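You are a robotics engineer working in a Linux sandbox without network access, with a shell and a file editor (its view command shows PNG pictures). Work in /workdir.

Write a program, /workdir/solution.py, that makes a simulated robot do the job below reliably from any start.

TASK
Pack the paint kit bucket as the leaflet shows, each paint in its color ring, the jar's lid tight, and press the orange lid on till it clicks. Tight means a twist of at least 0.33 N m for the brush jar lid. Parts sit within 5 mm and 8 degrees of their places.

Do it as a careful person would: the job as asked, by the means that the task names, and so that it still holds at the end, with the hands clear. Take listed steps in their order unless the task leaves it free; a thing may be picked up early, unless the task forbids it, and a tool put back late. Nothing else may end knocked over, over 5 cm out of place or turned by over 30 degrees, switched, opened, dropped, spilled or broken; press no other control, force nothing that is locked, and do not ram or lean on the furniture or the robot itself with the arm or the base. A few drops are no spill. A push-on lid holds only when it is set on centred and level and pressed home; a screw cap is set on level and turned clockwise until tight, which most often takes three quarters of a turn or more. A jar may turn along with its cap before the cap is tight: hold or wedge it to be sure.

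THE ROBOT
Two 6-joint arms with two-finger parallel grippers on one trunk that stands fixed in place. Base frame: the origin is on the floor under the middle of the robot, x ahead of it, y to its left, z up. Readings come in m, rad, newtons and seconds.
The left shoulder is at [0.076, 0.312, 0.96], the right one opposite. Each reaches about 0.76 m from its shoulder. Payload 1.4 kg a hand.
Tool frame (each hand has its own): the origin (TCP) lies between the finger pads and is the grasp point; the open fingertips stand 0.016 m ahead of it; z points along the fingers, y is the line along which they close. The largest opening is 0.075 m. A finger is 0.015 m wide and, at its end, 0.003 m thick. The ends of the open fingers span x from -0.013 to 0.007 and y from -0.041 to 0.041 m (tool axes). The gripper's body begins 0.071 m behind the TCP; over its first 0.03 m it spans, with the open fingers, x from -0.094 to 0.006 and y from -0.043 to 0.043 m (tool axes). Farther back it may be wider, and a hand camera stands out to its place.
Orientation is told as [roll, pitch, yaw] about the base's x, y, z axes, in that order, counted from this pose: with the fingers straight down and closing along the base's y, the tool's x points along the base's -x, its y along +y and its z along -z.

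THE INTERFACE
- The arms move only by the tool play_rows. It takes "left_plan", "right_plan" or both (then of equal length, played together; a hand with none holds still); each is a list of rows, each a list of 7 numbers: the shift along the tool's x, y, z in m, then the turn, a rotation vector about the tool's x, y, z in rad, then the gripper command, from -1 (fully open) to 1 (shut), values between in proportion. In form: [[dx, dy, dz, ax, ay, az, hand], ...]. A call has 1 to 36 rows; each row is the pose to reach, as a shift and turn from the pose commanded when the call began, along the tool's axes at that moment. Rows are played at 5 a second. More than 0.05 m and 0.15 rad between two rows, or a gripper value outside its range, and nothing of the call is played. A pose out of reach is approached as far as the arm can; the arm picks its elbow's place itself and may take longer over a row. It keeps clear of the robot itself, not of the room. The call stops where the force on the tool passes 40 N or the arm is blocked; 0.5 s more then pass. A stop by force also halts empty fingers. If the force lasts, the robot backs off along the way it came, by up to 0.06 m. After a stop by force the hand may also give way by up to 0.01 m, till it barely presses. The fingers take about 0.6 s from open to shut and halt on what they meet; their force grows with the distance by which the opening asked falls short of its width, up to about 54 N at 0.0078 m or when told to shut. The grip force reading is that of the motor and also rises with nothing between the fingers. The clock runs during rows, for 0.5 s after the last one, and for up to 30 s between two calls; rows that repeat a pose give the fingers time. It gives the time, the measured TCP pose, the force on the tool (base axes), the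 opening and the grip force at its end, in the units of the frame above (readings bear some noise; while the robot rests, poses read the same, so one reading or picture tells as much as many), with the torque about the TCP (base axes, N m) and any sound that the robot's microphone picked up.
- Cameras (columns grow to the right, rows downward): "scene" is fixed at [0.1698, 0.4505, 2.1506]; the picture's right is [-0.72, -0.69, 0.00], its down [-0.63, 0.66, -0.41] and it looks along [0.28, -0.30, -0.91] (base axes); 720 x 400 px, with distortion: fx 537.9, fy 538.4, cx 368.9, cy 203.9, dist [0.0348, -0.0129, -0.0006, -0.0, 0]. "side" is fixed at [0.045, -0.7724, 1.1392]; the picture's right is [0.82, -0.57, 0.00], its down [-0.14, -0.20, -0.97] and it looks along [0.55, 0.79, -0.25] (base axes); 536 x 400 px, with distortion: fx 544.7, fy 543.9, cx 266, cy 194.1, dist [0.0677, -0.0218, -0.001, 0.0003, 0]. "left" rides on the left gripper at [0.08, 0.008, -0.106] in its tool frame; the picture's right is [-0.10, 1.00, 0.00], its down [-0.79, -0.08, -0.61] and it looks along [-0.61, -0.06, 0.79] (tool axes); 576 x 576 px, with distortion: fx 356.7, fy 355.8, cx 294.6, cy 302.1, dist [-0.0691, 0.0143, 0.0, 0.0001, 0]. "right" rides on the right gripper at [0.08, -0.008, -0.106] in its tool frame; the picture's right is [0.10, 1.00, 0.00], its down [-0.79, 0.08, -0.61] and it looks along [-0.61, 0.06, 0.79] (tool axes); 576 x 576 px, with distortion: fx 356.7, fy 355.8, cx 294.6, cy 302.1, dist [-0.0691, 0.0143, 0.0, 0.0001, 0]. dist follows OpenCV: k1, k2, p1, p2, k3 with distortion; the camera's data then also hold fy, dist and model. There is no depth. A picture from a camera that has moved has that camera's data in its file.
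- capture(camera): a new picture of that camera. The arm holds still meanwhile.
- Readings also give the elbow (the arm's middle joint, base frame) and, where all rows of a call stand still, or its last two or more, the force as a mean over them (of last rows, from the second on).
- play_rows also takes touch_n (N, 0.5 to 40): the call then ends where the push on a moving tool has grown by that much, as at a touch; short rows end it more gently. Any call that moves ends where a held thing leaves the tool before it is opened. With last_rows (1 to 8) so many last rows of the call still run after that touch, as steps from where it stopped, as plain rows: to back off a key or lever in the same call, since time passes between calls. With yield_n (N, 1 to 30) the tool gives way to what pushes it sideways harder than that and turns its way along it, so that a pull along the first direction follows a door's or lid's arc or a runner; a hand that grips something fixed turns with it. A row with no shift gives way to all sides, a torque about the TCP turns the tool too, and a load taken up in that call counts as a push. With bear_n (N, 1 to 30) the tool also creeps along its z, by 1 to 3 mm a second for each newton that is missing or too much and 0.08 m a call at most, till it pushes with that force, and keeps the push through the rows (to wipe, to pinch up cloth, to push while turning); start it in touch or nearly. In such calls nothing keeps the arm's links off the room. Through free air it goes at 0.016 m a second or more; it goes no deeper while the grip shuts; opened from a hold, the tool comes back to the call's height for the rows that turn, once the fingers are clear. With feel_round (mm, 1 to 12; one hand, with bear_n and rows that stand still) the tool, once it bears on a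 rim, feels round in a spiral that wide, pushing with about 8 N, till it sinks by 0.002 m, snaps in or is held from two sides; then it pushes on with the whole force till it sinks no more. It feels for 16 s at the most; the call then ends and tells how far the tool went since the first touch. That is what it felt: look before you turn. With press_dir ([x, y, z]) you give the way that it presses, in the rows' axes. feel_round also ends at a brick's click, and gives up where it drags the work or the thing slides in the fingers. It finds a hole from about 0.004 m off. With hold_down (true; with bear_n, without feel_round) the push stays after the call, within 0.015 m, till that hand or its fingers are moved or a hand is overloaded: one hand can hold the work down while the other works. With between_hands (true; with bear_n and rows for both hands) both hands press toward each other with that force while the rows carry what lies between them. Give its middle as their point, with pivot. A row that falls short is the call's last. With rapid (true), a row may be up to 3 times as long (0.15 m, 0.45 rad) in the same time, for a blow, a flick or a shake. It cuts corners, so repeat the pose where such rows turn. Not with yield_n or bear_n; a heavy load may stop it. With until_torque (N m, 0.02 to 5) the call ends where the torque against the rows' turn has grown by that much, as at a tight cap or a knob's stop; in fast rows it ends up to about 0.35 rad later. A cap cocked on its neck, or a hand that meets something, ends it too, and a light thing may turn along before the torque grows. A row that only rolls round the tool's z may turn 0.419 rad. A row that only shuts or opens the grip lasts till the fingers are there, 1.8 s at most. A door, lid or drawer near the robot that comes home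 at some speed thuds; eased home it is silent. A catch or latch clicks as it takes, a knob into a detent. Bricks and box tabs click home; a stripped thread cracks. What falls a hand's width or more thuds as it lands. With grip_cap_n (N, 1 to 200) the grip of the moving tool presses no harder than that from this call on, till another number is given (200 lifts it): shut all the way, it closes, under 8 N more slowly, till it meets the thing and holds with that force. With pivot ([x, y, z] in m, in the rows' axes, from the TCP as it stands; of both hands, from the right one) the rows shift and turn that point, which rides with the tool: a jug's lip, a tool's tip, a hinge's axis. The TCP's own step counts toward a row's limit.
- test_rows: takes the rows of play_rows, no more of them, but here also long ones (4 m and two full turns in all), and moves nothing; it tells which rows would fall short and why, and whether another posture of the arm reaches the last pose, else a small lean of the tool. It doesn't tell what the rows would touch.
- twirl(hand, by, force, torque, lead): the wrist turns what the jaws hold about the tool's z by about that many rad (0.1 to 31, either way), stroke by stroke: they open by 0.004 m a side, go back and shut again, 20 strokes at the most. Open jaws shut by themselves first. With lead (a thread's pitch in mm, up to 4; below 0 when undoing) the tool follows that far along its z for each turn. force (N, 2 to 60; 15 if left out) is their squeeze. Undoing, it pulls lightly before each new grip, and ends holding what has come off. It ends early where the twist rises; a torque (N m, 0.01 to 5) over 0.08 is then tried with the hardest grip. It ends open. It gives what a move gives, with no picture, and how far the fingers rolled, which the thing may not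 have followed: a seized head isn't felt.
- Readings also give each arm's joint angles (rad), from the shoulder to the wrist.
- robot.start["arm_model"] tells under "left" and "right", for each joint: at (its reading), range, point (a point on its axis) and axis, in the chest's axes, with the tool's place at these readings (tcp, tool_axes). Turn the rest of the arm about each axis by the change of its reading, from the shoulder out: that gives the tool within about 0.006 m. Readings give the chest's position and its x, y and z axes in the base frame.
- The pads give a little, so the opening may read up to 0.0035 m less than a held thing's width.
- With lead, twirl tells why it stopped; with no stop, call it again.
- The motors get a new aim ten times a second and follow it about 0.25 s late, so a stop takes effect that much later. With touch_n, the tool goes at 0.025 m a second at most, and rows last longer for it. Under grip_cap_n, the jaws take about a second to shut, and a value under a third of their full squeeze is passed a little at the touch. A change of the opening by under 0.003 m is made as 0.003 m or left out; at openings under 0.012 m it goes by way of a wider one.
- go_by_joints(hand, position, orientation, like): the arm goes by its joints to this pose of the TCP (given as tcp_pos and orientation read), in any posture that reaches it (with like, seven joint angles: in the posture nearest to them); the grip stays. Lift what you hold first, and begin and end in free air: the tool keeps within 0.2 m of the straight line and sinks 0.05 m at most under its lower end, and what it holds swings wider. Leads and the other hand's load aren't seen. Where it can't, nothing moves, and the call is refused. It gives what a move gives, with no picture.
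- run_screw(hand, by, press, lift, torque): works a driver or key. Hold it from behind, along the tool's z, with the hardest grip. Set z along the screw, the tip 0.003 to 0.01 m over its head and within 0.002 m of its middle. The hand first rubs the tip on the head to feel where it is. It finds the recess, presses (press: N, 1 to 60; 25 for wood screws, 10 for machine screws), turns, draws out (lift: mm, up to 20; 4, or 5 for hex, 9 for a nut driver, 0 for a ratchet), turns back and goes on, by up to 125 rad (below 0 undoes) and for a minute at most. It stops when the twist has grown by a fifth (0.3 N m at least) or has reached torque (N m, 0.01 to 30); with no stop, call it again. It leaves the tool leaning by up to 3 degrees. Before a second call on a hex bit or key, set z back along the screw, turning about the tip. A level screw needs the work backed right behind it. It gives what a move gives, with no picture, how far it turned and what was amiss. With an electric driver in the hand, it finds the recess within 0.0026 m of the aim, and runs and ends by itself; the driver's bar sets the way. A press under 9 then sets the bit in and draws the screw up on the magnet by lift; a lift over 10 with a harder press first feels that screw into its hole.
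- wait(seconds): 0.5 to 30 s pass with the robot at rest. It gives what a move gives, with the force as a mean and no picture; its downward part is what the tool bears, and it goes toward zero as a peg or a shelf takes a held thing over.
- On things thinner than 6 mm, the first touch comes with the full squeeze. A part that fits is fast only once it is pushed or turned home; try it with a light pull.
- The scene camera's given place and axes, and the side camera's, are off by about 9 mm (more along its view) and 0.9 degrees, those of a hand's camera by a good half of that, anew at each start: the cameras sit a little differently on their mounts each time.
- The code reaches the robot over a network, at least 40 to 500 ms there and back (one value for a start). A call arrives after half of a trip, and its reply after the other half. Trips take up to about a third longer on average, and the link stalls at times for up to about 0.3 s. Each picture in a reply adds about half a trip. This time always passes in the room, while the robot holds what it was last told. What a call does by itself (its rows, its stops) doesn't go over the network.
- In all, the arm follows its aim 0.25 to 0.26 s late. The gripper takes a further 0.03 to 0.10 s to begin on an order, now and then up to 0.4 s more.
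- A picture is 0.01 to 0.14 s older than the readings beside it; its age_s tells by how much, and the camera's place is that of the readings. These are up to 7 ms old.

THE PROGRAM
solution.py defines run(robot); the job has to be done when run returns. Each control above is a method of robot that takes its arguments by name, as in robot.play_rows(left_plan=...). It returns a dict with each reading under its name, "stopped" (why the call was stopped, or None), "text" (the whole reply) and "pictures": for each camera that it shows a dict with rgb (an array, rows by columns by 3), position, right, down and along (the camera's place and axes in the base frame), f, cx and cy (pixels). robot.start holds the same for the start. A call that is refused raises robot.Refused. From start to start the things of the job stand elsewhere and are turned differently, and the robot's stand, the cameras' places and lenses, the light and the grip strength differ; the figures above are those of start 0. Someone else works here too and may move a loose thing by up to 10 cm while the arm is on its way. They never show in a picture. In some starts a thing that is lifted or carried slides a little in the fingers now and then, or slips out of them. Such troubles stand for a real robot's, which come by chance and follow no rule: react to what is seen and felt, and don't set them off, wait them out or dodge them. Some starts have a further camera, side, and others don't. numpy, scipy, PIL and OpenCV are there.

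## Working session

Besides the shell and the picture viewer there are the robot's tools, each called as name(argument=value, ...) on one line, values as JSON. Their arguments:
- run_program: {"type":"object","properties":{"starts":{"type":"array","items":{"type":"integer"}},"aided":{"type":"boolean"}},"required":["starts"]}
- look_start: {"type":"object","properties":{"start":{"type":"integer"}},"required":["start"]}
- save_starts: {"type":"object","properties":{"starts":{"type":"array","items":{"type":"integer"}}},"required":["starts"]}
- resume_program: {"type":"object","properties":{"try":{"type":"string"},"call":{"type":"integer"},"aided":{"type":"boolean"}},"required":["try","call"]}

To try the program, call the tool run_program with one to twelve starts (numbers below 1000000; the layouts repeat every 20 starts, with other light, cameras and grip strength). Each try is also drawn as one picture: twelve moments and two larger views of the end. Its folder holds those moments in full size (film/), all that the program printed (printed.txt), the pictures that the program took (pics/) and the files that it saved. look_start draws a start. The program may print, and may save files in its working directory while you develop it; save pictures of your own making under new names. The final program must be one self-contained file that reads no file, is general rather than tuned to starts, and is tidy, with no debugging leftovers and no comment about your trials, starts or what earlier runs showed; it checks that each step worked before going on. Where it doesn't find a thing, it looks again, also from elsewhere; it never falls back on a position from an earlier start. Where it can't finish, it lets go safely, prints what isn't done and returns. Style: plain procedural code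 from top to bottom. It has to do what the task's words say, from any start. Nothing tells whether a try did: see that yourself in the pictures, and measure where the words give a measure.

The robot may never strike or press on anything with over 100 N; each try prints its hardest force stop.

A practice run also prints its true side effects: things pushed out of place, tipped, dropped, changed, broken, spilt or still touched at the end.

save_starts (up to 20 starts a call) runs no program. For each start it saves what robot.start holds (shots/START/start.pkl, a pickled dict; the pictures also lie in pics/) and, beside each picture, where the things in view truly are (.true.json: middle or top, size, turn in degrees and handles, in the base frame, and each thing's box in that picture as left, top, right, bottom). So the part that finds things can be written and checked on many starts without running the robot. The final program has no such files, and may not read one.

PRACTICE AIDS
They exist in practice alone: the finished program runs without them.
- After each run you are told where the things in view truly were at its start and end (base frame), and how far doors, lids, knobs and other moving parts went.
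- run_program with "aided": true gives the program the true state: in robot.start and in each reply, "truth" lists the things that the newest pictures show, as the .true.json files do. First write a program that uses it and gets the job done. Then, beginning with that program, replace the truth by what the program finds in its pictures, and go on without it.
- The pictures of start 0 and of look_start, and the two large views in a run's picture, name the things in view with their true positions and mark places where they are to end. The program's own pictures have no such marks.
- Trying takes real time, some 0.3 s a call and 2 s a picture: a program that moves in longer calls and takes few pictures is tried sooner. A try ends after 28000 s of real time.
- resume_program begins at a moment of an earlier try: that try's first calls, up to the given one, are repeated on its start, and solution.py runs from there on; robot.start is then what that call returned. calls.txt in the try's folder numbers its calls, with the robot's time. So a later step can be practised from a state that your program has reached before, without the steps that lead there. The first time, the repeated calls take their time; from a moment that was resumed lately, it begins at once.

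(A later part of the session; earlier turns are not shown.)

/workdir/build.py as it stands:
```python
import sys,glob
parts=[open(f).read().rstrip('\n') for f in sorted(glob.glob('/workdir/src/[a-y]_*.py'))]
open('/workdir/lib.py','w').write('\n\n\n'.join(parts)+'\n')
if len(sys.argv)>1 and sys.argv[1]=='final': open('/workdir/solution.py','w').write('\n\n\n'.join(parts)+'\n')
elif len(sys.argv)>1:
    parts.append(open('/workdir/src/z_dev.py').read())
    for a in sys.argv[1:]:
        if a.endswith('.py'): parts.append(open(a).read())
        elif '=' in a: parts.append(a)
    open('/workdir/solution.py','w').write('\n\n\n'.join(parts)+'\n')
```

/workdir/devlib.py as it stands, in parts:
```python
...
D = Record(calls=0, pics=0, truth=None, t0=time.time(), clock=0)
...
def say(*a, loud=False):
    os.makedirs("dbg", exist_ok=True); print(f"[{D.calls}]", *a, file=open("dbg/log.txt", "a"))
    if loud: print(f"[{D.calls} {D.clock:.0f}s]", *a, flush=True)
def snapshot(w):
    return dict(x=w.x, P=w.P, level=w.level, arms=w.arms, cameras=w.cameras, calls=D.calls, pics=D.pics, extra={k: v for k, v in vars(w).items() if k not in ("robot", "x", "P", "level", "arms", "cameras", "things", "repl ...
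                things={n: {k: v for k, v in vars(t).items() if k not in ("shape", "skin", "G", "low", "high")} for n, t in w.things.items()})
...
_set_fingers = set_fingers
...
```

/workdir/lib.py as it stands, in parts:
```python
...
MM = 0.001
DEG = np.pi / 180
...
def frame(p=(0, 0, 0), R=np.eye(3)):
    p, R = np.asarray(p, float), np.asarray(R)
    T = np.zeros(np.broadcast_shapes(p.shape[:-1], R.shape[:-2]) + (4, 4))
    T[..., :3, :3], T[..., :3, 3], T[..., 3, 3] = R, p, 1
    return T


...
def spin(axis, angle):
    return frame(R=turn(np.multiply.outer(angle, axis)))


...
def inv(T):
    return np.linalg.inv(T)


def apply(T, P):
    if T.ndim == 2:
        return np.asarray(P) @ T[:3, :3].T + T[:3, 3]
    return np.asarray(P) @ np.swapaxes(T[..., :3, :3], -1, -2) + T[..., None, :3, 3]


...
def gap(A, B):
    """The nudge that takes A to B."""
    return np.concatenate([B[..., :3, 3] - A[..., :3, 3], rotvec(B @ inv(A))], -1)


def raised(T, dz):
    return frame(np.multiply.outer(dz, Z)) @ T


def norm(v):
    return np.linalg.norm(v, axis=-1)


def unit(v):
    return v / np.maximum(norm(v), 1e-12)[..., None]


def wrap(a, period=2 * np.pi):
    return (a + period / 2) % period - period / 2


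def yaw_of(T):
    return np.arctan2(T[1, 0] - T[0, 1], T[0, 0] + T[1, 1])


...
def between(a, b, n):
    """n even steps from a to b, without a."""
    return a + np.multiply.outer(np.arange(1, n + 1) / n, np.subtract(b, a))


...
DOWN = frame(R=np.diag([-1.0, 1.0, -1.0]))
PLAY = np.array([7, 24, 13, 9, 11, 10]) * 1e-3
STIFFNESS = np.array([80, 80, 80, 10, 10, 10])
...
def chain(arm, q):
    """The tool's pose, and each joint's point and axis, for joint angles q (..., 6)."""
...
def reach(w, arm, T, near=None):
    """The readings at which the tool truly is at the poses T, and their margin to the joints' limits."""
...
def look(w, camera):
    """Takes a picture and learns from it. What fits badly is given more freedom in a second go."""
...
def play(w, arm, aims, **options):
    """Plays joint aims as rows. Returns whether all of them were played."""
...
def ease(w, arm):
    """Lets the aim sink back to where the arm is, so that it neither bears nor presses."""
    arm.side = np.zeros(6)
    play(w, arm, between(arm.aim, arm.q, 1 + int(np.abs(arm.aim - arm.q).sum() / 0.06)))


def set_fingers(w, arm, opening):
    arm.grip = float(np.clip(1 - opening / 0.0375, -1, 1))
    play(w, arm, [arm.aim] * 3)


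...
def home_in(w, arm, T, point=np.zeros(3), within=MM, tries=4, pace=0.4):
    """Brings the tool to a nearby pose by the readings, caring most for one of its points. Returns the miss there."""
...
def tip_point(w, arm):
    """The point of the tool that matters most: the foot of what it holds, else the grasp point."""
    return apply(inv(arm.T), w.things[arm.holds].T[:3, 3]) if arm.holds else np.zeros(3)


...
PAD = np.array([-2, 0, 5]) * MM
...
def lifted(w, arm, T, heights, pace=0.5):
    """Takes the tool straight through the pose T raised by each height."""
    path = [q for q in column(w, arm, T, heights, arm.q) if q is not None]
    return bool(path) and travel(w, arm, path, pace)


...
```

View /workdir/start0/pics/000_scene.png

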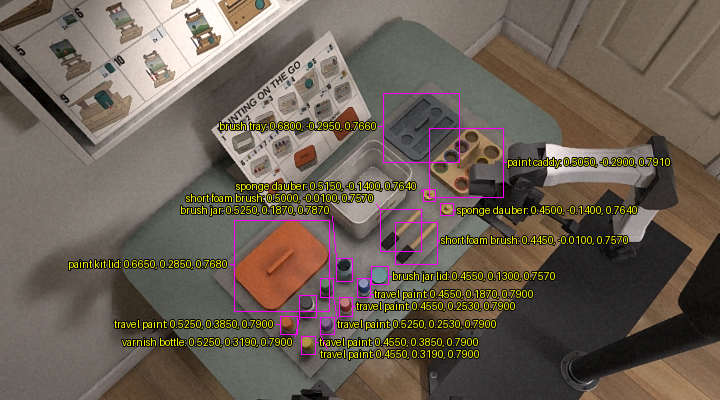

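```bash
cd /workdir
cat > tmp/xh.py <<'E'
def tru(w, cam="right"):
    w.robot.capture(camera=cam); L = D.truth["things"] if isinstance(D.truth, dict) else D.truth
    return {e["name"]: e for e in L}
def tr(w, tag, cam="right"):
    E = tru(w, cam); o = tag; c, j, k = (E.get(n) for n in ("brush jar lid", "brush jar", "paint caddy"))
    if c and j: o += f" | cap-jar {(np.array(c['centre']) - j['centre']) * 1e3} rel {wrap((c['yaw'] - j['yaw']) * DEG) / DEG:.0f} tilt {c['tilt']}/{j['tilt']} jar y{j['yaw']:.0f}"
    elif c: o += f" | cap {np.array(c['centre']) * 1e3} y{c['yaw']:.0f} t{c['tilt']}"
    if k: o += f" cad {np.array(k['centre'][:2]) * 1e3} y{k['yaw']:.0f}"
    say(o); return E
def ft(w, arm):
    r = w.reply; return f"F{np.array(r[arm.name + '_ft_force'])} Mz {r[arm.name + '_torque'][2]:.2f} b{yaw_of(arm.T @ DOWN) / DEG:.0f} o{arm.opening * 1e3:.1f}"
def strain(arm, q, wrench):
    T, points, axes = chain(arm, q)
    return (np.cross(axes, T[..., None, :3, 3] - points) @ wrench[:3] + axes @ wrench[3:]) / STIFFNESS
def glide(w, arm, aims, step=0.07, rest=2, **o):
    line = np.r_[[arm.aim], aims]; T = chain(arm, line)[0]; s = gap(T[:-1], T[1:])
    clock = np.r_[0, np.cumsum(np.maximum(norm(s[:, :3]) / 0.3, norm(s[:, 3:])) / step + 1e-9)]
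    ticks = np.r_[between(0, clock[-1], int(np.ceil(clock[-1]))), [clock[-1]] * rest]
    return play(w, arm, np.stack([np.interp(ticks, clock, c) for c in line.T], 1)[:36], **o)
def arc(w, arm, centre, angle, wrench=np.zeros(6), dz=0, T=None):
    T = arm.T if T is None else T
    poses = raised(frame(centre) @ spin(Z, between(0, angle, 8)) @ frame(-centre) @ T, between(0, dz, 8))
    q = reach(w, arm, np.r_[[T], poses], arm.q)[0]
    side = np.clip(np.gradient(q, axis=0) / 0.003, -1, 1)
    return glide(w, arm, q + side * PLAY + strain(arm, q, np.array(wrench, float)))
E
cat > tmp/x2.py <<'E'
def AFTER(w):
    arm = w.arms["right"]; t = w.things["cap"]; D.focus = "cap"; D.parent = "jar"
    E = tr(w, "poised"); say(E["brush jar lid"])
    for k in range(3):
        off = np.array(E["brush jar lid"]["centre"]) - E["brush jar"]["centre"]
        if norm(off[:2]) < 0.6 * MM: break
        home_in(w, arm, frame(-off * [1, 1, 0]) @ arm.T, tip_point(w, arm), 0.4 * MM); E = tr(w, "centred")
    T0 = arm.T
    for dz in (-0.008, -0.016, -0.022):
        lifted(w, arm, T0, [dz], 0.3); tr(w, f"down {dz} moved {(arm.T - T0)[:3, 3] * 1e3} " + ft(w, arm))
    look(w, "right")
    c = t.T[:3, 3].copy(); Tb = arm.T
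    for k in range(3):
        arc(w, arm, c, -40 * DEG, [0, 0, -5, 0, 0, 0]); E = tr(w, "turned " + ft(w, arm))
        if E["brush jar lid"]["centre"][2] > 0.839: break
        ease(w, arm); set_fingers(w, arm, 0.051); tr(w, "open")
        arc(w, arm, c, 40 * DEG, T=frame(c) @ spin(Z, -40 * DEG) @ frame(-c) @ Tb); tr(w, "back " + ft(w, arm))
        set_fingers(w, arm, 0)
    pickle.dump(snapshot(w), open("dbg/sturned.pkl", "wb"))
E
python build.py dev STOP=0 "RESUME=('016_start0','poised',99)" tmp/xh.py tmp/x2.py; tail -3 runs/016_start0/dbg/log.txt; sed -n 372,378p runs/016_start0/calls.txt | cut -c1-150
```

```text
chest position: 
[400] twirl | lid [ 60.   5. -11.] y-26 t180 | jar [-12.  55.  -5.] y65 t0 | ddy [65. 45. -5.] y-160 t0
[400] END real 443
372 674.5 s play_rows
373 676.0 s play_rows
374 676.1 s capture
375 676.9 s capture
376 680.1 s play_rows
377 680.2 s capture
378 682.9 s play_rows
```

resume_program(try="016_start0", call=375, aided=true)

```text
start 0: the program ran to its end; ended at 723 s after 37 calls; force stops 0; side effects: kit jar lid is still touched; picture: runs/017_start0/film.png
truly, at the start (base frame, m): paint caddy middle [0.505, -0.29, 0.791], turned -90.0 degrees; travel paint middle [0.455, 0.253, 0.79], turned -16.0 degrees; travel paint middle [0.525, 0.385, 0.79], turned 95.0 degrees; travel paint middle [0.455, 0.385, 0.79], turned -90.0 degrees; travel paint middle [0.525, 0.253, 0.79], turned 169.0 degrees; travel paint middle [0.455, 0.187, 0.79], turned 21.0 degrees; travel paint middle [0.455, 0.319, 0.79], turned -53.0 degrees; varnish bottle middle [0.525, 0.319, 0.79], turned -10.0 degrees; brush jar middle [0.525, 0.187, 0.787], turned -90.0 degrees; brush tray middle [0.68, -0.295, 0.766], turned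 -90.0 degrees; short foam brush middle [0.445, -0.01, 0.757], turned -90.0 degrees; sponge dauber middle [0.45, -0.14, 0.764], turned -90.0 degrees; short foam brush middle [0.5, -0.01, 0.757], turned -90.0 degrees; sponge dauber middle [0.515, -0.14, 0.764], turned -90.0 degrees; brush jar lid middle [0.455, 0.13, 0.757], turned -90.0 degrees; paint kit lid middle [0.665, 0.285, 0.768], turned -90.0 degrees
truly, at the end (base frame, m): paint caddy middle [0.454, -0.031, 0.795], turned -91.0 degrees; travel paint middle [0.455, 0.253, 0.79], turned -16.0 degrees; travel paint middle [0.525, 0.385, 0.79], turned 95.0 degrees; travel paint middle [0.455, 0.385, 0.79], turned -90.0 degrees; travel paint middle [0.525, 0.253, 0.79], turned 169.0 degrees; travel paint middle [0.455, 0.187, 0.79], turned 21.0 degrees; travel paint middle [0.455, 0.319, 0.79], turned -53.0 degrees; varnish bottle middle [0.525, 0.319, 0.79], turned -10.0 degrees; brush jar middle [0.415, -0.099, 0.795], turned -171.0 degrees; brush tray middle [0.68, -0.295, 0.766], turned -90.0 degrees; short foam brush middle [0.574, -0.252, 0.757], turned -89.0 degrees; sponge dauber middle [0.412, -0.395, 0.764], turned -90.0 degrees; short foam brush middle [0.452, -0.43, 0.757], turned -178.0 degrees; sponge dauber middle [0.458, -0.395, 0.764], turned -40.0 degrees; brush jar lid middle [0.415, -0.099, 0.831], turned 95.0 degrees; paint kit lid middle [0.665, 0.285, 0.768], turned -90.0 degrees
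[412 723s] END real 73
```

```bash
cd /workdir; ./lg 17
```

```text
[376] poised | cap-jar [0. 1. 51.] rel -45 tilt 3/0 jar y-106 cad [454. -23.] y-91
[376] {'name': 'brush jar lid', 'centre': [0.417, -0.089, 0.846], 'size': [0.045, 0.045, 0.016], 'yaw': -151.0, 'tilt': 3, 'foot_top_z': [0.836, 0.855]}
[381] centred | cap-jar [0. 0. 51.] rel -45 tilt 3/0 jar y-106 cad [454. -23.] y-91
[383] down -0.008 moved [-0.9 -0.5 -4.7] F[-0.1 -1. 4. ] Mz 0.01 b60 o43.9 | cap-jar [-1. -1. 46.] rel -45 tilt 3/0 jar y-106 cad [454. -23.] y-91
[385] down -0.016 moved [-1.5 -1.3 -14.2] F[0.5 -0.4 6. ] Mz 0.01 b60 o43.9 | cap-jar [0. -1. 36.] rel -44 tilt 3/3 jar y-107 cad [454. -23.] y-91
[387] down -0.022 moved [-1.3 -1.5 -14.9] F[2.8 1.6 10.3] Mz 0.02 b60 o43.9 | cap-jar [0. -1. 37.] rel -44 tilt 3/2 jar y-107 cad [454. -23.] y-91
[388] look 101 r all 0.68 | cap 0.64/25 err [-0.8 -1.1 0.5] rel tilt 0.3/3
[390] turned F[1.5 1.3 6.5] Mz 0.14 b21 o43.9 | cap-jar [-1. -1. 37.] rel -67 tilt 2/2 jar y-123 cad [456. -24.] y-92
[393] open | cap-jar [0. 0. 36.] rel -67 tilt 0/0 jar y-121 cad [455. -29.] y-91
[395] back F[3.2 2.2 0.2] Mz -0.01 b59 o50.8 | cap-jar [0. 0. 36.] rel -67 tilt 0/0 jar y-121 cad [455. -29.] y-91
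[396] shut 43.9
[398] turned F[1.8 0.1 4.9] Mz 0.05 b21 o43.9 | cap-jar [0. 0. 36.] rel -82 tilt 1/1 jar y-145 cad [455. -29.] y-91
[401] open | cap-jar [0. 0. 36.] rel -82 tilt 0/0 jar y-145 cad [454. -31.] y-91
[403] back F[4. 3.1 -0.2] Mz 0.02 b59 o50.8 | cap-jar [0. 0. 36.] rel -82 tilt 0/0 jar y-144 cad [454. -31.] y-91
[404] shut 43.6
[406] turned F[1. -0.4 4.7] Mz 0.09 b20 o43.6 | cap-jar [-1. 1. 36.] rel -94 tilt 1/1 jar y-171 cad [454. -31.] y-91
[409] open | cap-jar [0. 0. 36.] rel -94 tilt 0/0 jar y-171 cad [454. -31.] y-91
[411] back F[4.2 2.9 0.2] Mz -0.05 b59 o50.5 | cap-jar [0. 0. 36.] rel -94 tilt 0/0 jar y-171 cad [454. -31.] y-91
[412] shut 43.9
[412] END real 73
```

```bash
cd /workdir; cat >> tmp/xh.py <<'E'
def seat_by_truth(w):
    arm = w.arms["right"]; D.focus = "cap"; D.parent = "jar"
    E = tru(w)
    for k in range(3):
        off = np.array(E["brush jar lid"]["centre"]) - E["brush jar"]["centre"]
        if norm(off[:2]) < 0.6 * MM: break
        home_in(w, arm, frame(-off * [1, 1, 0]) @ arm.T, tip_point(w, arm), 0.4 * MM); E = tru(w)
    T0 = arm.T
    for dz in (-0.008, -0.017): lifted(w, arm, T0, [dz], 0.3)
    return tr(w, "seated")
def rel(E): return E["brush jar lid"]["yaw"] - E["brush jar"]["yaw"]
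def stroke(w, arm, c, Tb, wrench, a=40 * DEG):
    E0 = tru(w); q = arm.q; wrench = np.array(wrench, float)
    glide(w, arm, [q + strain(arm, q, wrench)], 0.05); f0 = ft(w, arm); E1 = tru(w); T1 = arm.T
    arc(w, arm, c, -a, wrench, T=Tb); f = ft(w, arm); E = tru(w); J = "brush jar"
    say(f"W{wrench[:3]}{wrench[3:] * 100} load {f0} t{E1[J]['tilt']} | end {f} t{E[J]['tilt']} dRel {wrap((rel(E) - rel(E0)) * DEG) / DEG:.0f} dJar {wrap((E[J]['yaw'] - E0[J]['yaw']) * DEG) / DEG:.0f} dCad {E['paint caddy']['yaw'] - E0['paint caddy']['yaw']:.0f}",
        (np.array(E[J]["centre"]) - E0[J]["centre"]) * 1e3, "h", round((E["brush jar lid"]["centre"][2] - E[J]["centre"][2]) * 1e3), "rel", round(wrap(rel(E) * DEG) / DEG))
    Te = frame(c) @ spin(Z, -a) @ frame(-c) @ Tb
    glide(w, arm, reach(w, arm, Te, arm.q)[0], 0.05); set_fingers(w, arm, 0.052)
    E2 = tru(w); d = (np.array(E2[J]["centre"]) - E0[J]["centre"]) * [1, 1, 0]
    arc(w, arm, c, a, T=Te); arm.side = np.zeros(6); arm.way = np.zeros(6)
    home_in(w, arm, frame(d) @ Tb, PAD); _set_fingers(w, arm, 0)
    return c + d, frame(d) @ Tb
E
cat > tmp/x2.py <<'E'
def AFTER(w):
    arm = w.arms["right"]; t = w.things["cap"]
    seat_by_truth(w); c = t.T[:3, 3].copy(); Tb = arm.T
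    for F in (10, 15, 20, 25, 25, 25, 25, 25, 25, 25, 25, 25):
        c, Tb = stroke(w, arm, c, Tb, [0, 0, -F, 0, 0, 0])
E
python build.py dev STOP=0 "RESUME=('016_start0','poised',99)" tmp/xh.py tmp/x2.py
```

```text
(no output)
```

resume_program(try="016_start0", call=375, aided=true)

```text
start 0: the program ran to its end; ended at 922 s after 173 calls; force stops 0; side effects: kit jar lid is still touched; picture: runs/018_start0/film.png
truly, at the start (base frame, m): paint caddy middle [0.505, -0.29, 0.791], turned -90.0 degrees; travel paint middle [0.455, 0.253, 0.79], turned -16.0 degrees; travel paint middle [0.525, 0.385, 0.79], turned 95.0 degrees; travel paint middle [0.455, 0.385, 0.79], turned -90.0 degrees; travel paint middle [0.525, 0.253, 0.79], turned 169.0 degrees; travel paint middle [0.455, 0.187, 0.79], turned 21.0 degrees; travel paint middle [0.455, 0.319, 0.79], turned -53.0 degrees; varnish bottle middle [0.525, 0.319, 0.79], turned -10.0 degrees; brush jar middle [0.525, 0.187, 0.787], turned -90.0 degrees; brush tray middle [0.68, -0.295, 0.766], turned -90.0 degrees; short foam brush middle [0.445, -0.01, 0.757], turned -90.0 degrees; sponge dauber middle [0.45, -0.14, 0.764], turned -90.0 degrees; short foam brush middle [0.5, -0.01, 0.757], turned -90.0 degrees; sponge dauber middle [0.515, -0.14, 0.764], turned -90.0 degrees; brush jar lid middle [0.455, 0.13, 0.757], turned -90.0 degrees; paint kit lid middle [0.665, 0.285, 0.768], turned -90.0 degrees
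truly, at the end (base frame, m): paint caddy middle [0.44, -0.052, 0.795], turned -93.0 degrees; travel paint middle [0.455, 0.253, 0.79], turned -16.0 degrees; travel paint middle [0.525, 0.385, 0.79], turned 95.0 degrees; travel paint middle [0.455, 0.385, 0.79], turned -90.0 degrees; travel paint middle [0.525, 0.253, 0.79], turned 169.0 degrees; travel paint middle [0.455, 0.187, 0.79], turned 21.0 degrees; travel paint middle [0.455, 0.319, 0.79], turned -53.0 degrees; varnish bottle middle [0.525, 0.319, 0.79], turned -10.0 degrees; brush jar middle [0.401, -0.119, 0.795], turned 33.0 degrees; brush tray middle [0.68, -0.295, 0.766], turned -90.0 degrees; short foam brush middle [0.574, -0.252, 0.757], turned -89.0 degrees; short foam brush middle [0.452, -0.43, 0.757], turned -178.0 degrees; sponge dauber middle [0.458, -0.395, 0.764], turned -40.0 degrees; brush jar lid middle [0.401, -0.119, 0.829], turned 101.0 degrees; paint kit lid middle [0.665, 0.285, 0.768], turned -90.0 degrees; paint kit bucket middle [0.44, -0.052, 0.816], turned -92.0 degrees
[548 922s] END real 261
```

```bash
cd /workdir; ./lg 18
```

```text
[394] seated | cap-jar [0. -2. 36.] rel -45 tilt 3/3 jar y-106 cad [454. -23.] y-91
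[399] W[0. 0. -10.][0. 0. 0.] load F[1.6 0.6 10. ] Mz 0.03 b60 o43.9 t3 | end F[3. 2.1 10.9] Mz 0.16 b21 o43.9 t2 dRel -29 dJar -9 dCad -2 [0. -1. -1.] h 36 rel -74
[412] W[0. 0. -15.][0. 0. 0.] load F[0. 1.6 12.6] Mz 0.01 b59 o43.9 t1 | end F[2.7 2.5 14.7] Mz 0.12 b20 o43.9 t0 dRel -37 dJar -2 dCad 0 [-1. 0. 0.] h 35 rel -111
[426] W[0. 0. -20.][0. 0. 0.] load F[1.7 2.3 19.1] Mz 0.00 b59 o43.6 t0 | end F[0.5 0. 17.8] Mz 0.07 b21 o43.6 t1 dRel -37 dJar -2 dCad 0 [-1. -1. 0.] h 35 rel -148
[439] W[0. 0. -25.][0. 0. 0.] load F[1.7 2. 23.9] Mz 0.00 b60 o43.9 t0 | end F[2.8 0.7 23.2] Mz 0.07 b21 o43.9 t1 dRel -37 dJar -2 dCad 0 [-1. -1. -1.] h 35 rel 176
[453] W[0. 0. -25.][0. 0. 0.] load F[0.4 1.1 21.8] Mz -0.01 b59 o43.6 t1 | end F[2.9 1.7 23. ] Mz 0.09 b21 o43.6 t0 dRel -35 dJar -3 dCad 0 [-2. -1. -1.] h 35 rel 140
[467] W[0. 0. -25.][0. 0. 0.] load F[1.7 0.4 22.3] Mz -0.04 b60 o43.6 t0 | end F[2.7 1.3 22.3] Mz 0.11 b21 o43.6 t0 dRel -37 dJar -2 dCad 0 [-1. 0. -1.] h 35 rel 102
[479] W[0. 0. -25.][0. 0. 0.] load F[0.6 0.4 22.9] Mz 0.01 b60 o43.6 t0 | end F[3.3 0.8 23.6] Mz 0.18 b22 o43.6 t1 dRel -34 dJar -5 dCad 0 [-1. -1. 0.] h 33 rel 69
[491] W[0. 0. -25.][0. 0. 0.] load F[1. 0.9 23.1] Mz -0.03 b60 o43.6 t0 | end F[2.5 0. 23.5] Mz 0.17 b21 o43.6 t1 dRel -1 dJar -38 dCad -1 [-3. 1. -1.] h 34 rel 68
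[503] W[0. 0. -25.][0. 0. 0.] load F[-0.2 1.3 21.8] Mz 0.01 b59 o43.6 t0 | end F[1.1 0.7 24. ] Mz 0.15 b22 o43.6 t1 dRel -1 dJar -37 dCad 0 [-2. -1. 0.] h 33 rel 68
[515] W[0. 0. -25.][0. 0. 0.] load F[1.9 1.7 23.1] Mz -0.03 b60 o43.6 t1 | end F[2.5 1.8 23.1] Mz 0.20 b22 o43.6 t1 dRel 0 dJar -38 dCad 0 [-2. 0. -1.] h 34 rel 68
[527] W[0. 0. -25.][0. 0. 0.] load F[-0.2 0.9 21.7] Mz 0.05 b60 o43.6 t1 | end F[2.7 2.1 23.3] Mz 0.19 b22 o43.6 t1 dRel -1 dJar -38 dCad 0 [-2. 0. -1.] h 34 rel 68
[540] W[0. 0. -25.][0. 0. 0.] load F[1.3 1.1 22.9] Mz -0.02 b60 o43.2 t0 | end F[3.3 1.6 22.9] Mz 0.17 b21 o43.2 t1 dRel 1 dJar -39 dCad -1 [-1. 0. -1.] h 34 rel 69
[548] END real 261
```

```bash
cd /workdir; cat >> tmp/xh.py <<'E'
def about(c, a): return frame(c) @ spin(Z, a) @ frame(-c)
def quick(w, arm, c, Tb, a, N=16):
    wrench = np.array([0, 0, -N, 0, 0, 0.]); glide(w, arm, [arm.q + strain(arm, arm.q, wrench)], 0.1, rest=0)
    arc(w, arm, c, -a, wrench, T=Tb); f = ft(w, arm); Te = about(c, -a) @ Tb
    glide(w, arm, reach(w, arm, Te, arm.q)[0], 0.1, rest=0); set_fingers(w, arm, 0.051)
    arc(w, arm, c, a, T=Te); _set_fingers(w, arm, 0); return f
def wedge(w, arm, c, Tb, N, F, M, a=30 * DEG):
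    d = unit(np.array([1., 1, 0])); wrench = np.r_[F * d - N * Z, M * np.cross(Z, d)]; J = "brush jar"
    E0 = tru(w); q = arm.q
    glide(w, arm, [q + strain(arm, q, np.r_[-N * Z, 0, 0, 0]), q + strain(arm, q, wrench)], 0.05)
    glide(w, arm, [arm.q + strain(arm, arm.q, wrench)], 0.05); E1 = tru(w); T1 = arm.T; c1 = apply(T1 @ inv(Tb), c)
    say(f"N{N} F{F} M{M} loaded {ft(w, arm)} tilt {E1[J]['tilt']} tcp", gap(Tb, T1) * 1e3, "cad", (np.array(E1['paint caddy']['centre']) - E0['paint caddy']['centre']) * 1e3)
    o = ""
    for k in range(3):
        arc(w, arm, c1, -a / 3, wrench, T=about(c1, -k * a / 3) @ T1); E = tru(w)
        o += f" | Mz {w.reply['right_torque'][2]:.2f} b{yaw_of(arm.T @ DOWN) / DEG:.0f} rel {wrap(rel(E) * DEG) / DEG:.0f} jar {wrap((E[J]['yaw'] - E0[J]['yaw']) * DEG) / DEG:.0f} cad {E['paint caddy']['yaw'] - E0['paint caddy']['yaw']:.0f}"
        if w.reply['right_torque'][2] > 0.75: break
    say(o, (np.array(E['paint caddy']['centre']) - E0['paint caddy']['centre']) * 1e3)
    q = arm.q; glide(w, arm, [q + strain(arm, q, np.r_[-N * Z, 0, 0, 0]), q], 0.06); set_fingers(w, arm, 0.051)
    E2 = tru(w); d = (np.array(E2[J]["centre"]) - E0[J]["centre"]) * [1, 1, 0]
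    say("  after: rel", round(wrap(rel(E2) * DEG) / DEG), "tilt", E2[J]["tilt"], d * 1e3)
    arm.side = np.zeros(6); arm.way = np.zeros(6); home_in(w, arm, frame(d) @ Tb, PAD); _set_fingers(w, arm, 0)
    return c + d, frame(d) @ Tb
E
cat > tmp/x2.py <<'E'
def AFTER(w):
    arm = w.arms["right"]; t = w.things["cap"]
    seat_by_truth(w); c = t.T[:3, 3].copy(); Tb = arm.T
    for k in range(9): f = quick(w, arm, c, Tb, 32 * DEG); say(f) if k < 7 else tr(w, f)
    Tb = arm.T; c = t.T[:3, 3].copy(); pickle.dump(snapshot(w), open("dbg/sdown.pkl", "wb"))
    for N, F, M in ((25, 5, 0.5), (25, 8, 0.5), (25, 11, 0.5), (25, 14, 0.5), (25, 17, 0.5)):
        c, Tb = wedge(w, arm, c, Tb, N, F, M)
E
python build.py dev STOP=0 "RESUME=('016_start0','poised',99)" tmp/xh.py tmp/x2.py
```

```text
(no output)
```

resume_program(try="016_start0", call=375, aided=true)

```text
start 0: the program ran to its end; ended at 903 s after 155 calls; force stops 0; side effects: kit jar lid is still touched; kit pail is still touched; picture: runs/019_start0/film.png
truly, at the start (base frame, m): paint caddy middle [0.505, -0.29, 0.791], turned -90.0 degrees; travel paint middle [0.455, 0.253, 0.79], turned -16.0 degrees; travel paint middle [0.525, 0.385, 0.79], turned 95.0 degrees; travel paint middle [0.455, 0.385, 0.79], turned -90.0 degrees; travel paint middle [0.525, 0.253, 0.79], turned 169.0 degrees; travel paint middle [0.455, 0.187, 0.79], turned 21.0 degrees; travel paint middle [0.455, 0.319, 0.79], turned -53.0 degrees; varnish bottle middle [0.525, 0.319, 0.79], turned -10.0 degrees; brush jar middle [0.525, 0.187, 0.787], turned -90.0 degrees; brush tray middle [0.68, -0.295, 0.766], turned -90.0 degrees; short foam brush middle [0.445, -0.01, 0.757], turned -90.0 degrees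; sponge dauber middle [0.45, -0.14, 0.764], turned -90.0 degrees; short foam brush middle [0.5, -0.01, 0.757], turned -90.0 degrees; sponge dauber middle [0.515, -0.14, 0.764], turned -90.0 degrees; brush jar lid middle [0.455, 0.13, 0.757], turned -90.0 degrees; paint kit lid middle [0.665, 0.285, 0.768], turned -90.0 degrees
truly, at the end (base frame, m): paint caddy middle [0.515, 0.025, 0.795], turned -94.0 degrees; travel paint middle [0.455, 0.253, 0.79], turned -16.0 degrees; travel paint middle [0.525, 0.385, 0.79], turned 95.0 degrees; travel paint middle [0.455, 0.385, 0.79], turned -90.0 degrees; travel paint middle [0.525, 0.253, 0.79], turned 169.0 degrees; travel paint middle [0.455, 0.187, 0.79], turned 21.0 degrees; travel paint middle [0.455, 0.319, 0.79], turned -53.0 degrees; varnish bottle middle [0.525, 0.319, 0.79], turned -10.0 degrees; brush jar middle [0.473, -0.038, 0.795], turned 84.0 degrees; brush tray middle [0.68, -0.295, 0.766], turned -90.0 degrees; short foam brush middle [0.574, -0.252, 0.757], turned -89.0 degrees; sponge dauber middle [0.412, -0.395, 0.764], turned -90.0 degrees; short foam brush middle [0.452, -0.429, 0.757], turned -178.0 degrees; sponge dauber middle [0.458, -0.394, 0.764], turned -40.0 degrees; paint kit lid middle [0.665, 0.285, 0.768], turned -90.0 degrees; paint kit bucket middle [0.514, 0.024, 0.816], turned -94.0 degrees
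[530 903s]          ~~~~~^^^
  File "solution.py", line 1661, in AFTER
    c, Tb = wedge(w, arm, c, Tb, N, F, M)
            ~~~~~^^^^^^^^^^^^^^^^^^^^^^^^
  File "solution.py", line 1649, in wedge
    say("  after: rel", round(wrap(rel(E2) * DEG) / DEG), "tilt", E2[J]["tilt"], d * 1e3)
                                   ~~~^^^^
  File "solution.py", line 1616, in rel
    def rel(E): return E["brush jar lid"]["yaw"] - E["brush jar"]["yaw"]
                       ~^^^^^^^^^^^^^^^^^
KeyError: 'brush jar lid'

[530 903s] END real 310
```

```bash
cd /workdir; ./lg 19
```

```text
[392] seated | cap-jar [1. -2. 36.] rel -45 tilt 3/3 jar y-106 cad [454. -22.] y-91
[398] F[-0.4 0.3 15.6] Mz 0.06 b28 o43.9
[404] F[0.6 0.8 13.9] Mz 0.08 b28 o43.9
[410] F[-0.1 0.1 14.1] Mz 0.10 b28 o43.9
[416] F[0.8 0. 14.5] Mz 0.09 b28 o43.6
[422] F[0.5 -0.1 12.9] Mz 0.09 b28 o43.6
[428] F[1.4 0. 14.2] Mz 0.11 b28 o43.6
[434] F[0.8 -0.3 15.6] Mz 0.07 b29 o43.9
[441] F[1.7 0.1 14.8] Mz 0.04 b28 o43.9 | cap-jar [0. 0. 34.] rel 92 tilt 0/0 jar y-131 cad [452. -28.] y-91
[448] F[-0.2 -0.7 15.1] Mz 0.15 b29 o43.6 | cap-jar [0. 0. 34.] rel 70 tilt 1/1 jar y-141 cad [452. -28.] y-91
[452] N25 F5 M0.5 loaded F[-0.8 -0.3 25. ] Mz -0.01 b59 o43.6 tilt 0 tcp [-0.2 1.5 -6.7 1.8 0. 2.2] cad [0. 0. 0.]
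[458] | Mz 0.16 b51 rel 69 jar -7 cad 0 | Mz 0.16 b41 rel 69 jar -17 cad 0 | Mz 0.16 b31 rel 69 jar -27 cad 0 [0. 0. 0.]
[461] after: rel 68 tilt 0 [-1. 1. 0.]
[470] N25 F8 M0.5 loaded F[-2. -2.3 25. ] Mz 0.01 b60 o43.2 tilt 0 tcp [3.3 5.8 -5.5 6.8 -7.9 5.8] cad [0. 0. 0.]
[476] | Mz 0.14 b51 rel 69 jar -8 cad 0 | Mz 0.15 b41 rel 68 jar -18 cad 0 | Mz 0.20 b31 rel 68 jar -27 cad 0 [0. 1. 0.]
[479] after: rel 67 tilt 0 [-1. 3. 0.]
[486] N25 F11 M0.5 loaded F[-4.5 -3.9 25.4] Mz -0.02 b59 o43.6 tilt 0 tcp [1. 0.8 -7. 2.4 -7.5 -0.8] cad [1. 0. 0.]
[492] | Mz 0.15 b51 rel 68 jar -8 cad 0 | Mz 0.13 b41 rel 67 jar -18 cad 0 | Mz 0.19 b31 rel 67 jar -28 cad 0 [1. 1. 0.]
[495] after: rel 67 tilt 0 [2. 2. 0.]
[503] N25 F14 M0.5 loaded F[-5.9 -6.7 24.8] Mz -0.01 b60 o43.6 tilt 1 tcp [3.3 3. -7. 8.7 -10.5 5.8] cad [1. 1. 0.]
[509] | Mz 0.16 b52 rel 67 jar -7 cad 0 | Mz 0.15 b41 rel 66 jar -17 cad 0 | Mz 0.22 b31 rel 67 jar -28 cad 0 [2. 2. 0.]
[512] after: rel 67 tilt 0 [2. 2. -0.]
[521] N25 F17 M0.5 loaded F[-5.5 -6.3 25.5] Mz -0.03 b60 o43.9 tilt 1 tcp [2.9 2.2 -6.9 12.5 -15.3 9.6] cad [0. 0. 0.]
[527] | Mz 0.12 b51 rel 66 jar -8 cad 3 | Mz 0.19 b41 rel 66 jar -18 cad 3 | Mz 0.29 b33 rel 67 jar -27 cad -4 [62. 55. 0.]
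[530] ~~~~~^^^
 File "solution.py", line 1661, in AFTER
 c, Tb = wedge(w, arm, c, Tb, N, F, M)
 ~~~~~^^^^^^^^^^^^^^^^^^^^^^^^
 File "solution.py", line 1649, in wedge
 say(" after: rel", round(wrap(rel(E2) * DEG) / DEG), "tilt", E2[J]["tilt"], d * 1e3)
 ~~~^^^^
 File "solution.py", line 1616, in rel
 def rel(E): return E["brush jar lid"]["yaw"] - E["brush jar"]["yaw"]
 ~^^^^^^^^^^^^^^^^^
KeyError: 'brush jar lid'

[530] END real 310
```

```bash
cd /workdir; cat >> tmp/xh.py <<'E'
def wedge2(w, arm, c, Tb, N, M, a=24 * DEG):
    J = "brush jar"; E0 = tru(w); q = arm.q
    def wr(T): return np.r_[-N * Z, M * np.cross(Z, -unit(T[:3, 1] * [1, 1, 0]))]
    glide(w, arm, [q + strain(arm, q, np.r_[-N * Z, 0, 0, 0]), q + strain(arm, q, wr(Tb))], 0.05)
    for k in range(3):
        glide(w, arm, [arm.q + strain(arm, arm.q, wr(Tb))], 0.05); say("   ", gap(Tb, arm.T) * 1e3, ft(w, arm), np.array(w.reply["right_torque"]))
    E1 = tru(w); T1 = arm.T; c1 = apply(T1 @ inv(Tb), c)
    say(f"N{N} M{M} loaded tilt {E1[J]['tilt']}/{E1['brush jar lid']['tilt']} cad", (np.array(E1['paint caddy']['centre']) - E0['paint caddy']['centre']) * 1e3)
    o = ""
    for k in range(4):
        T = arm.T; arc(w, arm, c1, -a / 4, wr(T), T=about(c1, -k * a / 4) @ T1); E = tru(w)
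        o += f" | Mz {w.reply['right_torque'][2]:.2f} b{yaw_of(arm.T @ DOWN) / DEG:.0f} rel {wrap(rel(E) * DEG) / DEG:.0f} jar {wrap((E[J]['yaw'] - E0[J]['yaw']) * DEG) / DEG:.0f} t{E[J]['tilt']} cad {E['paint caddy']['yaw'] - E0['paint caddy']['yaw']:.0f}"
        if w.reply['right_torque'][2] > 0.7: break
    say(o, (np.array(E['paint caddy']['centre']) - E0['paint caddy']['centre']) * 1e3)
    q = reach(w, arm, about(c, yaw_of(arm.T @ DOWN) - yaw_of(Tb @ DOWN)) @ Tb, arm.q)[0][0]
    glide(w, arm, [q + strain(arm, q, np.r_[-N * Z, 0, 0, 0]), q], 0.06); set_fingers(w, arm, 0.051)
    E2 = tru(w); d = (np.array(E2[J]["centre"]) - E0[J]["centre"]) * [1, 1, 0]
    say("  after: rel", round(wrap(rel(E2) * DEG) / DEG), "tilt", E2[J]["tilt"], d * 1e3)
    arm.side = np.zeros(6); arm.way = np.zeros(6); home_in(w, arm, frame(d) @ Tb, PAD); _set_fingers(w, arm, 0)
    return c + d, frame(d) @ Tb
E
cat > tmp/x2.py <<'E'
def AFTER(w):
    arm = w.arms["right"]; t = w.things["cap"]
    seat_by_truth(w); c = t.T[:3, 3].copy(); Tb = arm.T
    for k in range(9): f = quick(w, arm, c, Tb, 32 * DEG)
    tr(w, f); set_fingers(w, arm, 0.051); Tb = about(c, 8 * DEG) @ Tb; arm.side = np.zeros(6); arm.way = np.zeros(6); home_in(w, arm, Tb, PAD); set_fingers(w, arm, 0)
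    Tb = arm.T; c = t.T[:3, 3].copy(); pickle.dump(snapshot(w), open("dbg/sdown.pkl", "wb"))
    for N, M in ((20, 0.8), (20, 1.1), (20, 1.4), (25, 1.8)):
        c, Tb = wedge2(w, arm, c, Tb, N, M)
E
python build.py dev STOP=0 "RESUME=('016_start0','poised',99)" tmp/xh.py tmp/x2.py
```

```text
(no output)
```

resume_program(try="016_start0", call=375, aided=true)

```text
start 0: the program ran to its end; ended at 892 s after 145 calls; force stops 0; side effects: none; picture: runs/020_start0/film.png
truly, at the start (base frame, m): paint caddy middle [0.505, -0.29, 0.791], turned -90.0 degrees; travel paint middle [0.455, 0.253, 0.79], turned -16.0 degrees; travel paint middle [0.525, 0.385, 0.79], turned 95.0 degrees; travel paint middle [0.455, 0.385, 0.79], turned -90.0 degrees; travel paint middle [0.525, 0.253, 0.79], turned 169.0 degrees; travel paint middle [0.455, 0.187, 0.79], turned 21.0 degrees; travel paint middle [0.455, 0.319, 0.79], turned -53.0 degrees; varnish bottle middle [0.525, 0.319, 0.79], turned -10.0 degrees; brush jar middle [0.525, 0.187, 0.787], turned -90.0 degrees; brush tray middle [0.68, -0.295, 0.766], turned -90.0 degrees; short foam brush middle [0.445, -0.01, 0.757], turned -90.0 degrees; sponge dauber middle [0.45, -0.14, 0.764], turned -90.0 degrees; short foam brush middle [0.5, -0.01, 0.757], turned -90.0 degrees; sponge dauber middle [0.515, -0.14, 0.764], turned -90.0 degrees; brush jar lid middle [0.455, 0.13, 0.757], turned -90.0 degrees; paint kit lid middle [0.665, 0.285, 0.768], turned -90.0 degrees
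truly, at the end (base frame, m): paint caddy middle [0.426, -0.103, 0.795], turned -111.0 degrees; travel paint middle [0.455, 0.253, 0.79], turned -16.0 degrees; travel paint middle [0.525, 0.385, 0.79], turned 95.0 degrees; travel paint middle [0.455, 0.385, 0.79], turned -90.0 degrees; travel paint middle [0.525, 0.253, 0.79], turned 169.0 degrees; travel paint middle [0.455, 0.187, 0.79], turned 21.0 degrees; travel paint middle [0.455, 0.319, 0.79], turned -53.0 degrees; varnish bottle middle [0.525, 0.319, 0.79], turned -10.0 degrees; brush jar middle [0.367, -0.154, 0.795], turned 166.0 degrees; brush tray middle [0.68, -0.295, 0.766], turned -90.0 degrees; short foam brush middle [0.574, -0.252, 0.757], turned -89.0 degrees; sponge dauber middle [0.412, -0.395, 0.764], turned -90.0 degrees; short foam brush middle [0.452, -0.43, 0.757], turned -178.0 degrees; sponge dauber middle [0.458, -0.395, 0.764], turned -40.0 degrees; brush jar lid middle [0.367, -0.154, 0.829], turned -141.0 degrees; paint kit lid middle [0.665, 0.285, 0.768], turned -90.0 degrees
[520 892s] END real 221
```

```bash
cd /workdir; ./lg 20
```

```text
[384] seated | cap-jar [-1. -2. 45.] rel -44 tilt 2/3 jar y-106 cad [454. -23.] y-91
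[439] F[-0.5 -1. 13.9] Mz 0.03 b29 o43.2 | cap-jar [0. 1. 34.] rel 76 tilt 1/1 jar y-151 cad [453. -28.] y-91
[445] shut 0.0
[448] [-4.6 0.8 -6.7 8.2 23.8 -1.4] F[3.6 1.8 21.4] Mz -0.07 b67 o0.0 [-0.1 -0. -0.1]
[449] [-4.9 1.4 -6.7 11.3 25.6 -1.3] F[2.8 1.7 22. ] Mz -0.01 b67 o0.0 [-0.1 -0.1 -0. ]
[450] [-5.3 1.4 -6.8 12.3 27.1 -2.6] F[2.9 0.8 21.4] Mz -0.02 b67 o0.0 [-0.1 -0.1 -0. ]
[451] N20 M0.8 loaded tilt 1/1 cad [-1. 0. 0.]
[459] | Mz 0.09 b62 rel 72 jar -1 t1 cad 0 | Mz 0.06 b56 rel 67 jar -2 t1 cad 0 | Mz 0.10 b50 rel 62 jar -3 t1 cad 0 | Mz 0.10 b44 rel 61 jar -4 t1 cad 0 [-2. 0. 0.]
[462] after: rel 61 tilt 0 [-5. 0. 0.]
[470] [-70.9 4.3 -26.2 59.6 330.8 -52.5] F[-1.1 -0.1 9.3] Mz 0.04 b65 o0.0 [0. -0. 0.]
[471] [-73.2 6. -28.5 68.2 344.3 -38. ] F[0. -1.9 18.8] Mz 0.07 b66 o0.0 [0. -0.6 0.1]
[472] [-73.5 6.7 -28.6 74.9 348.1 -26.5] F[-0.2 -1.5 20. ] Mz 0.03 b66 o0.0 [0.1 -0.8 0. ]
[473] N20 M1.1 loaded tilt 46/46 cad [-43. -5. 22.]
[477] | Mz 0.59 b64 rel 47 jar 10 t46 cad -4 | Mz 0.73 b59 rel 49 jar 6 t46 cad -7 [-38. -11. 25.]
[480] after: rel 51 tilt 20 [3. -20. 0.]
[488] [-49.7 5.7 -51.3 95.9 268.4 -37.3] F[2. -0.9 11.5] Mz -0.12 b66 o0.0 [0.3 -0.2 -0.1]
[489] [-50. 8.6 -53.8 141.9 289. -32.2] F[-0.2 -4.2 16.2] Mz -0.05 b66 o0.0 [0.7 -0.9 -0.1]
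[490] [-49.9 9.1 -55.1 166.9 297.5 -24.8] F[1.8 -1.5 18.8] Mz 0.04 b66 o0.0 [0.3 -0.9 0. ]
[491] N20 M1.4 loaded tilt 0/0 cad [-21. -4. 0.]
[497] | Mz 0.35 b64 rel 53 jar -11 t0 cad -9 | Mz 0.70 b60 rel 53 jar -15 t1 cad -14 | Mz 0.75 b54 rel 53 jar -21 t1 cad -20 [-17. -4. 0.]
[500] after: rel 53 tilt 3 [-24. -2. 0.]
[507] [-69.8 4.9 -66. 74. 337.9 -43.4] F[-0.4 -0.7 11.1] Mz -0.10 b65 o0.0 [-0.1 -0.8 -0.1]
[508] [-70.2 5.8 -69.4 82. 340.1 -32.7] F[1.6 -0.8 22.4] Mz -0.04 b66 o0.0 [-0.1 -1.3 -0. ]
[509] [-70.6 6. -70. 86.8 341.7 -26. ] F[1.2 -1.4 23.1] Mz -0.04 b66 o0.0 [-0.1 -1.3 -0. ]
[510] N25 M1.8 loaded tilt 8/8 cad [-39. -6. 1.]
[512] | Mz 0.81 b65 rel 54 jar -15 t7 cad -14 [-41. -7. 0.]
[515] after: rel 53 tilt 1 [-19. -2. 0.]
[520] END real 221
```

```bash
cd /workdir; cat > tmp/x2.py <<'E'
def AFTER(w):
    arm = w.arms["right"]; t = w.things["cap"]; T0 = arm.T
    for k in range(4):
        E = seat_by_truth(w)
        if E["brush jar lid"]["centre"][2] - E["brush jar"]["centre"][2] < 0.039: break
        ease(w, arm); lifted(w, arm, T0, [0])
    c = t.T[:3, 3].copy(); Tb = raised(arm.T, -0.002)
    for k in range(9): f = quick(w, arm, c, Tb, 32 * DEG)
    tr(w, f); set_fingers(w, arm, 0.051); Tb = about(c, 8 * DEG) @ Tb; arm.side = np.zeros(6); arm.way = np.zeros(6); home_in(w, arm, Tb, PAD); set_fingers(w, arm, 0)
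    Tb = arm.T; c = t.T[:3, 3].copy(); pickle.dump(snapshot(w), open("dbg/sdown.pkl", "wb"))
    for N, M in ((20, 0.8), (20, 1.1), (20, 1.4), (25, 1.8)):
        assert arm.opening > 0.04
        c, Tb = wedge2(w, arm, c, Tb, N, M)
E
python build.py dev STOP=0 "RESUME=('016_start0','poised',99)" tmp/xh.py tmp/x2.py
```

```text
(no output)
```

resume_program(try="016_start0", call=375, aided=true)

```text
start 0: the program ran to its end; ended at 897 s after 155 calls; force stops 0; side effects: kit jar lid is still touched; picture: runs/021_start0/film.png
truly, at the start (base frame, m): paint caddy middle [0.505, -0.29, 0.791], turned -90.0 degrees; travel paint middle [0.455, 0.253, 0.79], turned -16.0 degrees; travel paint middle [0.525, 0.385, 0.79], turned 95.0 degrees; travel paint middle [0.455, 0.385, 0.79], turned -90.0 degrees; travel paint middle [0.525, 0.253, 0.79], turned 169.0 degrees; travel paint middle [0.455, 0.187, 0.79], turned 21.0 degrees; travel paint middle [0.455, 0.319, 0.79], turned -53.0 degrees; varnish bottle middle [0.525, 0.319, 0.79], turned -10.0 degrees; brush jar middle [0.525, 0.187, 0.787], turned -90.0 degrees; brush tray middle [0.68, -0.295, 0.766], turned -90.0 degrees; short foam brush middle [0.445, -0.01, 0.757], turned -90.0 degrees; sponge dauber middle [0.45, -0.14, 0.764], turned -90.0 degrees; short foam brush middle [0.5, -0.01, 0.757], turned -90.0 degrees; sponge dauber middle [0.515, -0.14, 0.764], turned -90.0 degrees; brush jar lid middle [0.455, 0.13, 0.757], turned -90.0 degrees; paint kit lid middle [0.665, 0.285, 0.768], turned -90.0 degrees
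truly, at the end (base frame, m): paint caddy middle [0.439, -0.035, 0.795], turned -94.0 degrees; travel paint middle [0.455, 0.253, 0.79], turned -16.0 degrees; travel paint middle [0.525, 0.385, 0.79], turned 95.0 degrees; travel paint middle [0.455, 0.385, 0.79], turned -90.0 degrees; travel paint middle [0.525, 0.253, 0.79], turned 169.0 degrees; travel paint middle [0.455, 0.187, 0.79], turned 21.0 degrees; travel paint middle [0.455, 0.319, 0.79], turned -53.0 degrees; varnish bottle middle [0.525, 0.319, 0.79], turned -10.0 degrees; brush jar middle [0.397, -0.1, 0.795], turned 125.0 degrees; brush tray middle [0.68, -0.295, 0.766], turned -90.0 degrees; short foam brush middle [0.574, -0.252, 0.757], turned -89.0 degrees; sponge dauber middle [0.412, -0.395, 0.764], turned -90.0 degrees; short foam brush middle [0.452, -0.43, 0.757], turned -178.0 degrees; sponge dauber middle [0.458, -0.395, 0.764], turned -40.0 degrees; brush jar lid middle [0.397, -0.1, 0.829], turned -167.0 degrees; paint kit lid middle [0.665, 0.285, 0.768], turned -90.0 degrees
[530 897s] END real 225
```

```bash
cd /workdir; ./lg 21
```

```text
[384] seated | cap-jar [0. -1. 36.] rel -45 tilt 3/3 jar y-106 cad [454. -22.] y-92
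[439] F[-0.2 -1.1 14. ] Mz 0.11 b29 o43.6 | cap-jar [0. -1. 34.] rel 71 tilt 1/1 jar y-144 cad [451. -28.] y-91
[444] shut 43.9
[447] [-1.4 1.1 -4.7 7.3 7.3 -2.3] F[1.8 1.4 21. ] Mz -0.01 b68 o43.9 [-0.2 -0.4 -0. ]
[448] [-1.9 0.5 -5.3 5.8 8.7 -1.4] F[3.6 2.4 20.9] Mz 0.01 b68 o43.9 [-0.3 -0.4 0. ]
[449] [-2.1 0.4 -5.4 5.6 9. -1.9] F[2.5 2.2 21. ] Mz -0.01 b68 o43.9 [-0.3 -0.4 -0. ]
[450] N20 M0.8 loaded tilt 1/1 cad [0. 0. 0.]
[458] | Mz 0.07 b63 rel 71 jar -5 t1 cad -1 | Mz 0.10 b57 rel 71 jar -11 t1 cad -1 | Mz 0.13 b50 rel 71 jar -17 t2 cad -1 | Mz 0.08 b44 rel 69 jar -22 t2 cad -1 [-1. -1. 0.]
[461] after: rel 69 tilt 0 [-3. 3. 0.]
[469] [-3.7 1.2 -4.6 -0.5 20.6 8.6] F[1.3 -0.2 19.8] Mz 0.00 b68 o43.6 [-0.3 -0.4 0. ]
[470] [-3.9 1.3 -4.7 0.1 21.3 7.8] F[1.1 -0.2 20.5] Mz 0.00 b68 o43.6 [-0.3 -0.4 0. ]
[471] [-4. 1.3 -4.8 -0. 22.7 8.5] F[1.7 0.2 19.1] Mz 0.01 b68 o43.6 [-0.3 -0.4 0. ]
[472] N20 M1.1 loaded tilt 1/1 cad [-1. 0. 0.]
[480] | Mz 0.09 b63 rel 69 jar -5 t1 cad 0 | Mz 0.13 b57 rel 69 jar -11 t1 cad 0 | Mz 0.15 b51 rel 69 jar -17 t1 cad -1 | Mz 0.14 b45 rel 70 jar -24 t1 cad -1 [-1. -1. 0.]
[483] after: rel 69 tilt 0 [-4. 1. 0.]
[491] [-4.3 0.8 -4.5 6. 16.9 -2.9] F[2. 1.4 19.9] Mz -0.02 b68 o42.6 [-0.5 -0.5 -0. ]
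[492] [-4.3 0.8 -4.6 5.9 17. -3.1] F[2. 0.2 21. ] Mz -0.01 b68 o42.6 [-0.5 -0.5 -0. ]
[493] [-4.5 1. -4.8 6.9 18.5 -3.3] F[1.5 0.8 20. ] Mz -0.02 b68 o42.6 [-0.5 -0.4 -0. ]
[494] N20 M1.4 loaded tilt 1/1 cad [-1. 0. 0.]
[502] | Mz 0.11 b63 rel 69 jar -5 t1 cad 0 | Mz 0.16 b57 rel 69 jar -11 t1 cad 0 | Mz 0.17 b51 rel 69 jar -17 t2 cad 0 | Mz 0.13 b44 rel 69 jar -23 t2 cad 0 [-2. 0. 0.]
[505] after: rel 70 tilt 0 [-3. 0. 0.]
[511] [-5.2 -0.2 -8. 2.8 15.4 -8. ] F[4.2 1.7 24.8] Mz 0.01 b67 o41.9 [-0.6 -0.6 0. ]
[512] [-5.2 0. -8. 4.1 16.7 -7.4] F[4.6 1.7 25.7] Mz 0.01 b67 o41.9 [-0.7 -0.6 0. ]
[513] [-5.4 0. -8. 4. 16.7 -8.3] F[5.6 2.2 25.3] Mz 0.01 b67 o41.9 [-0.6 -0.6 0. ]
[514] N25 M1.8 loaded tilt 1/1 cad [-1. -1. 0.]
[522] | Mz 0.17 b63 rel 69 jar -4 t1 cad -1 | Mz 0.18 b57 rel 69 jar -10 t1 cad -1 | Mz 0.15 b50 rel 68 jar -16 t2 cad -1 | Mz 0.14 b44 rel 68 jar -22 t2 cad -1 [-2. -1. 0.]
[525] after: rel 68 tilt 0 [-3. 1. 0.]
[530] END real 225
```

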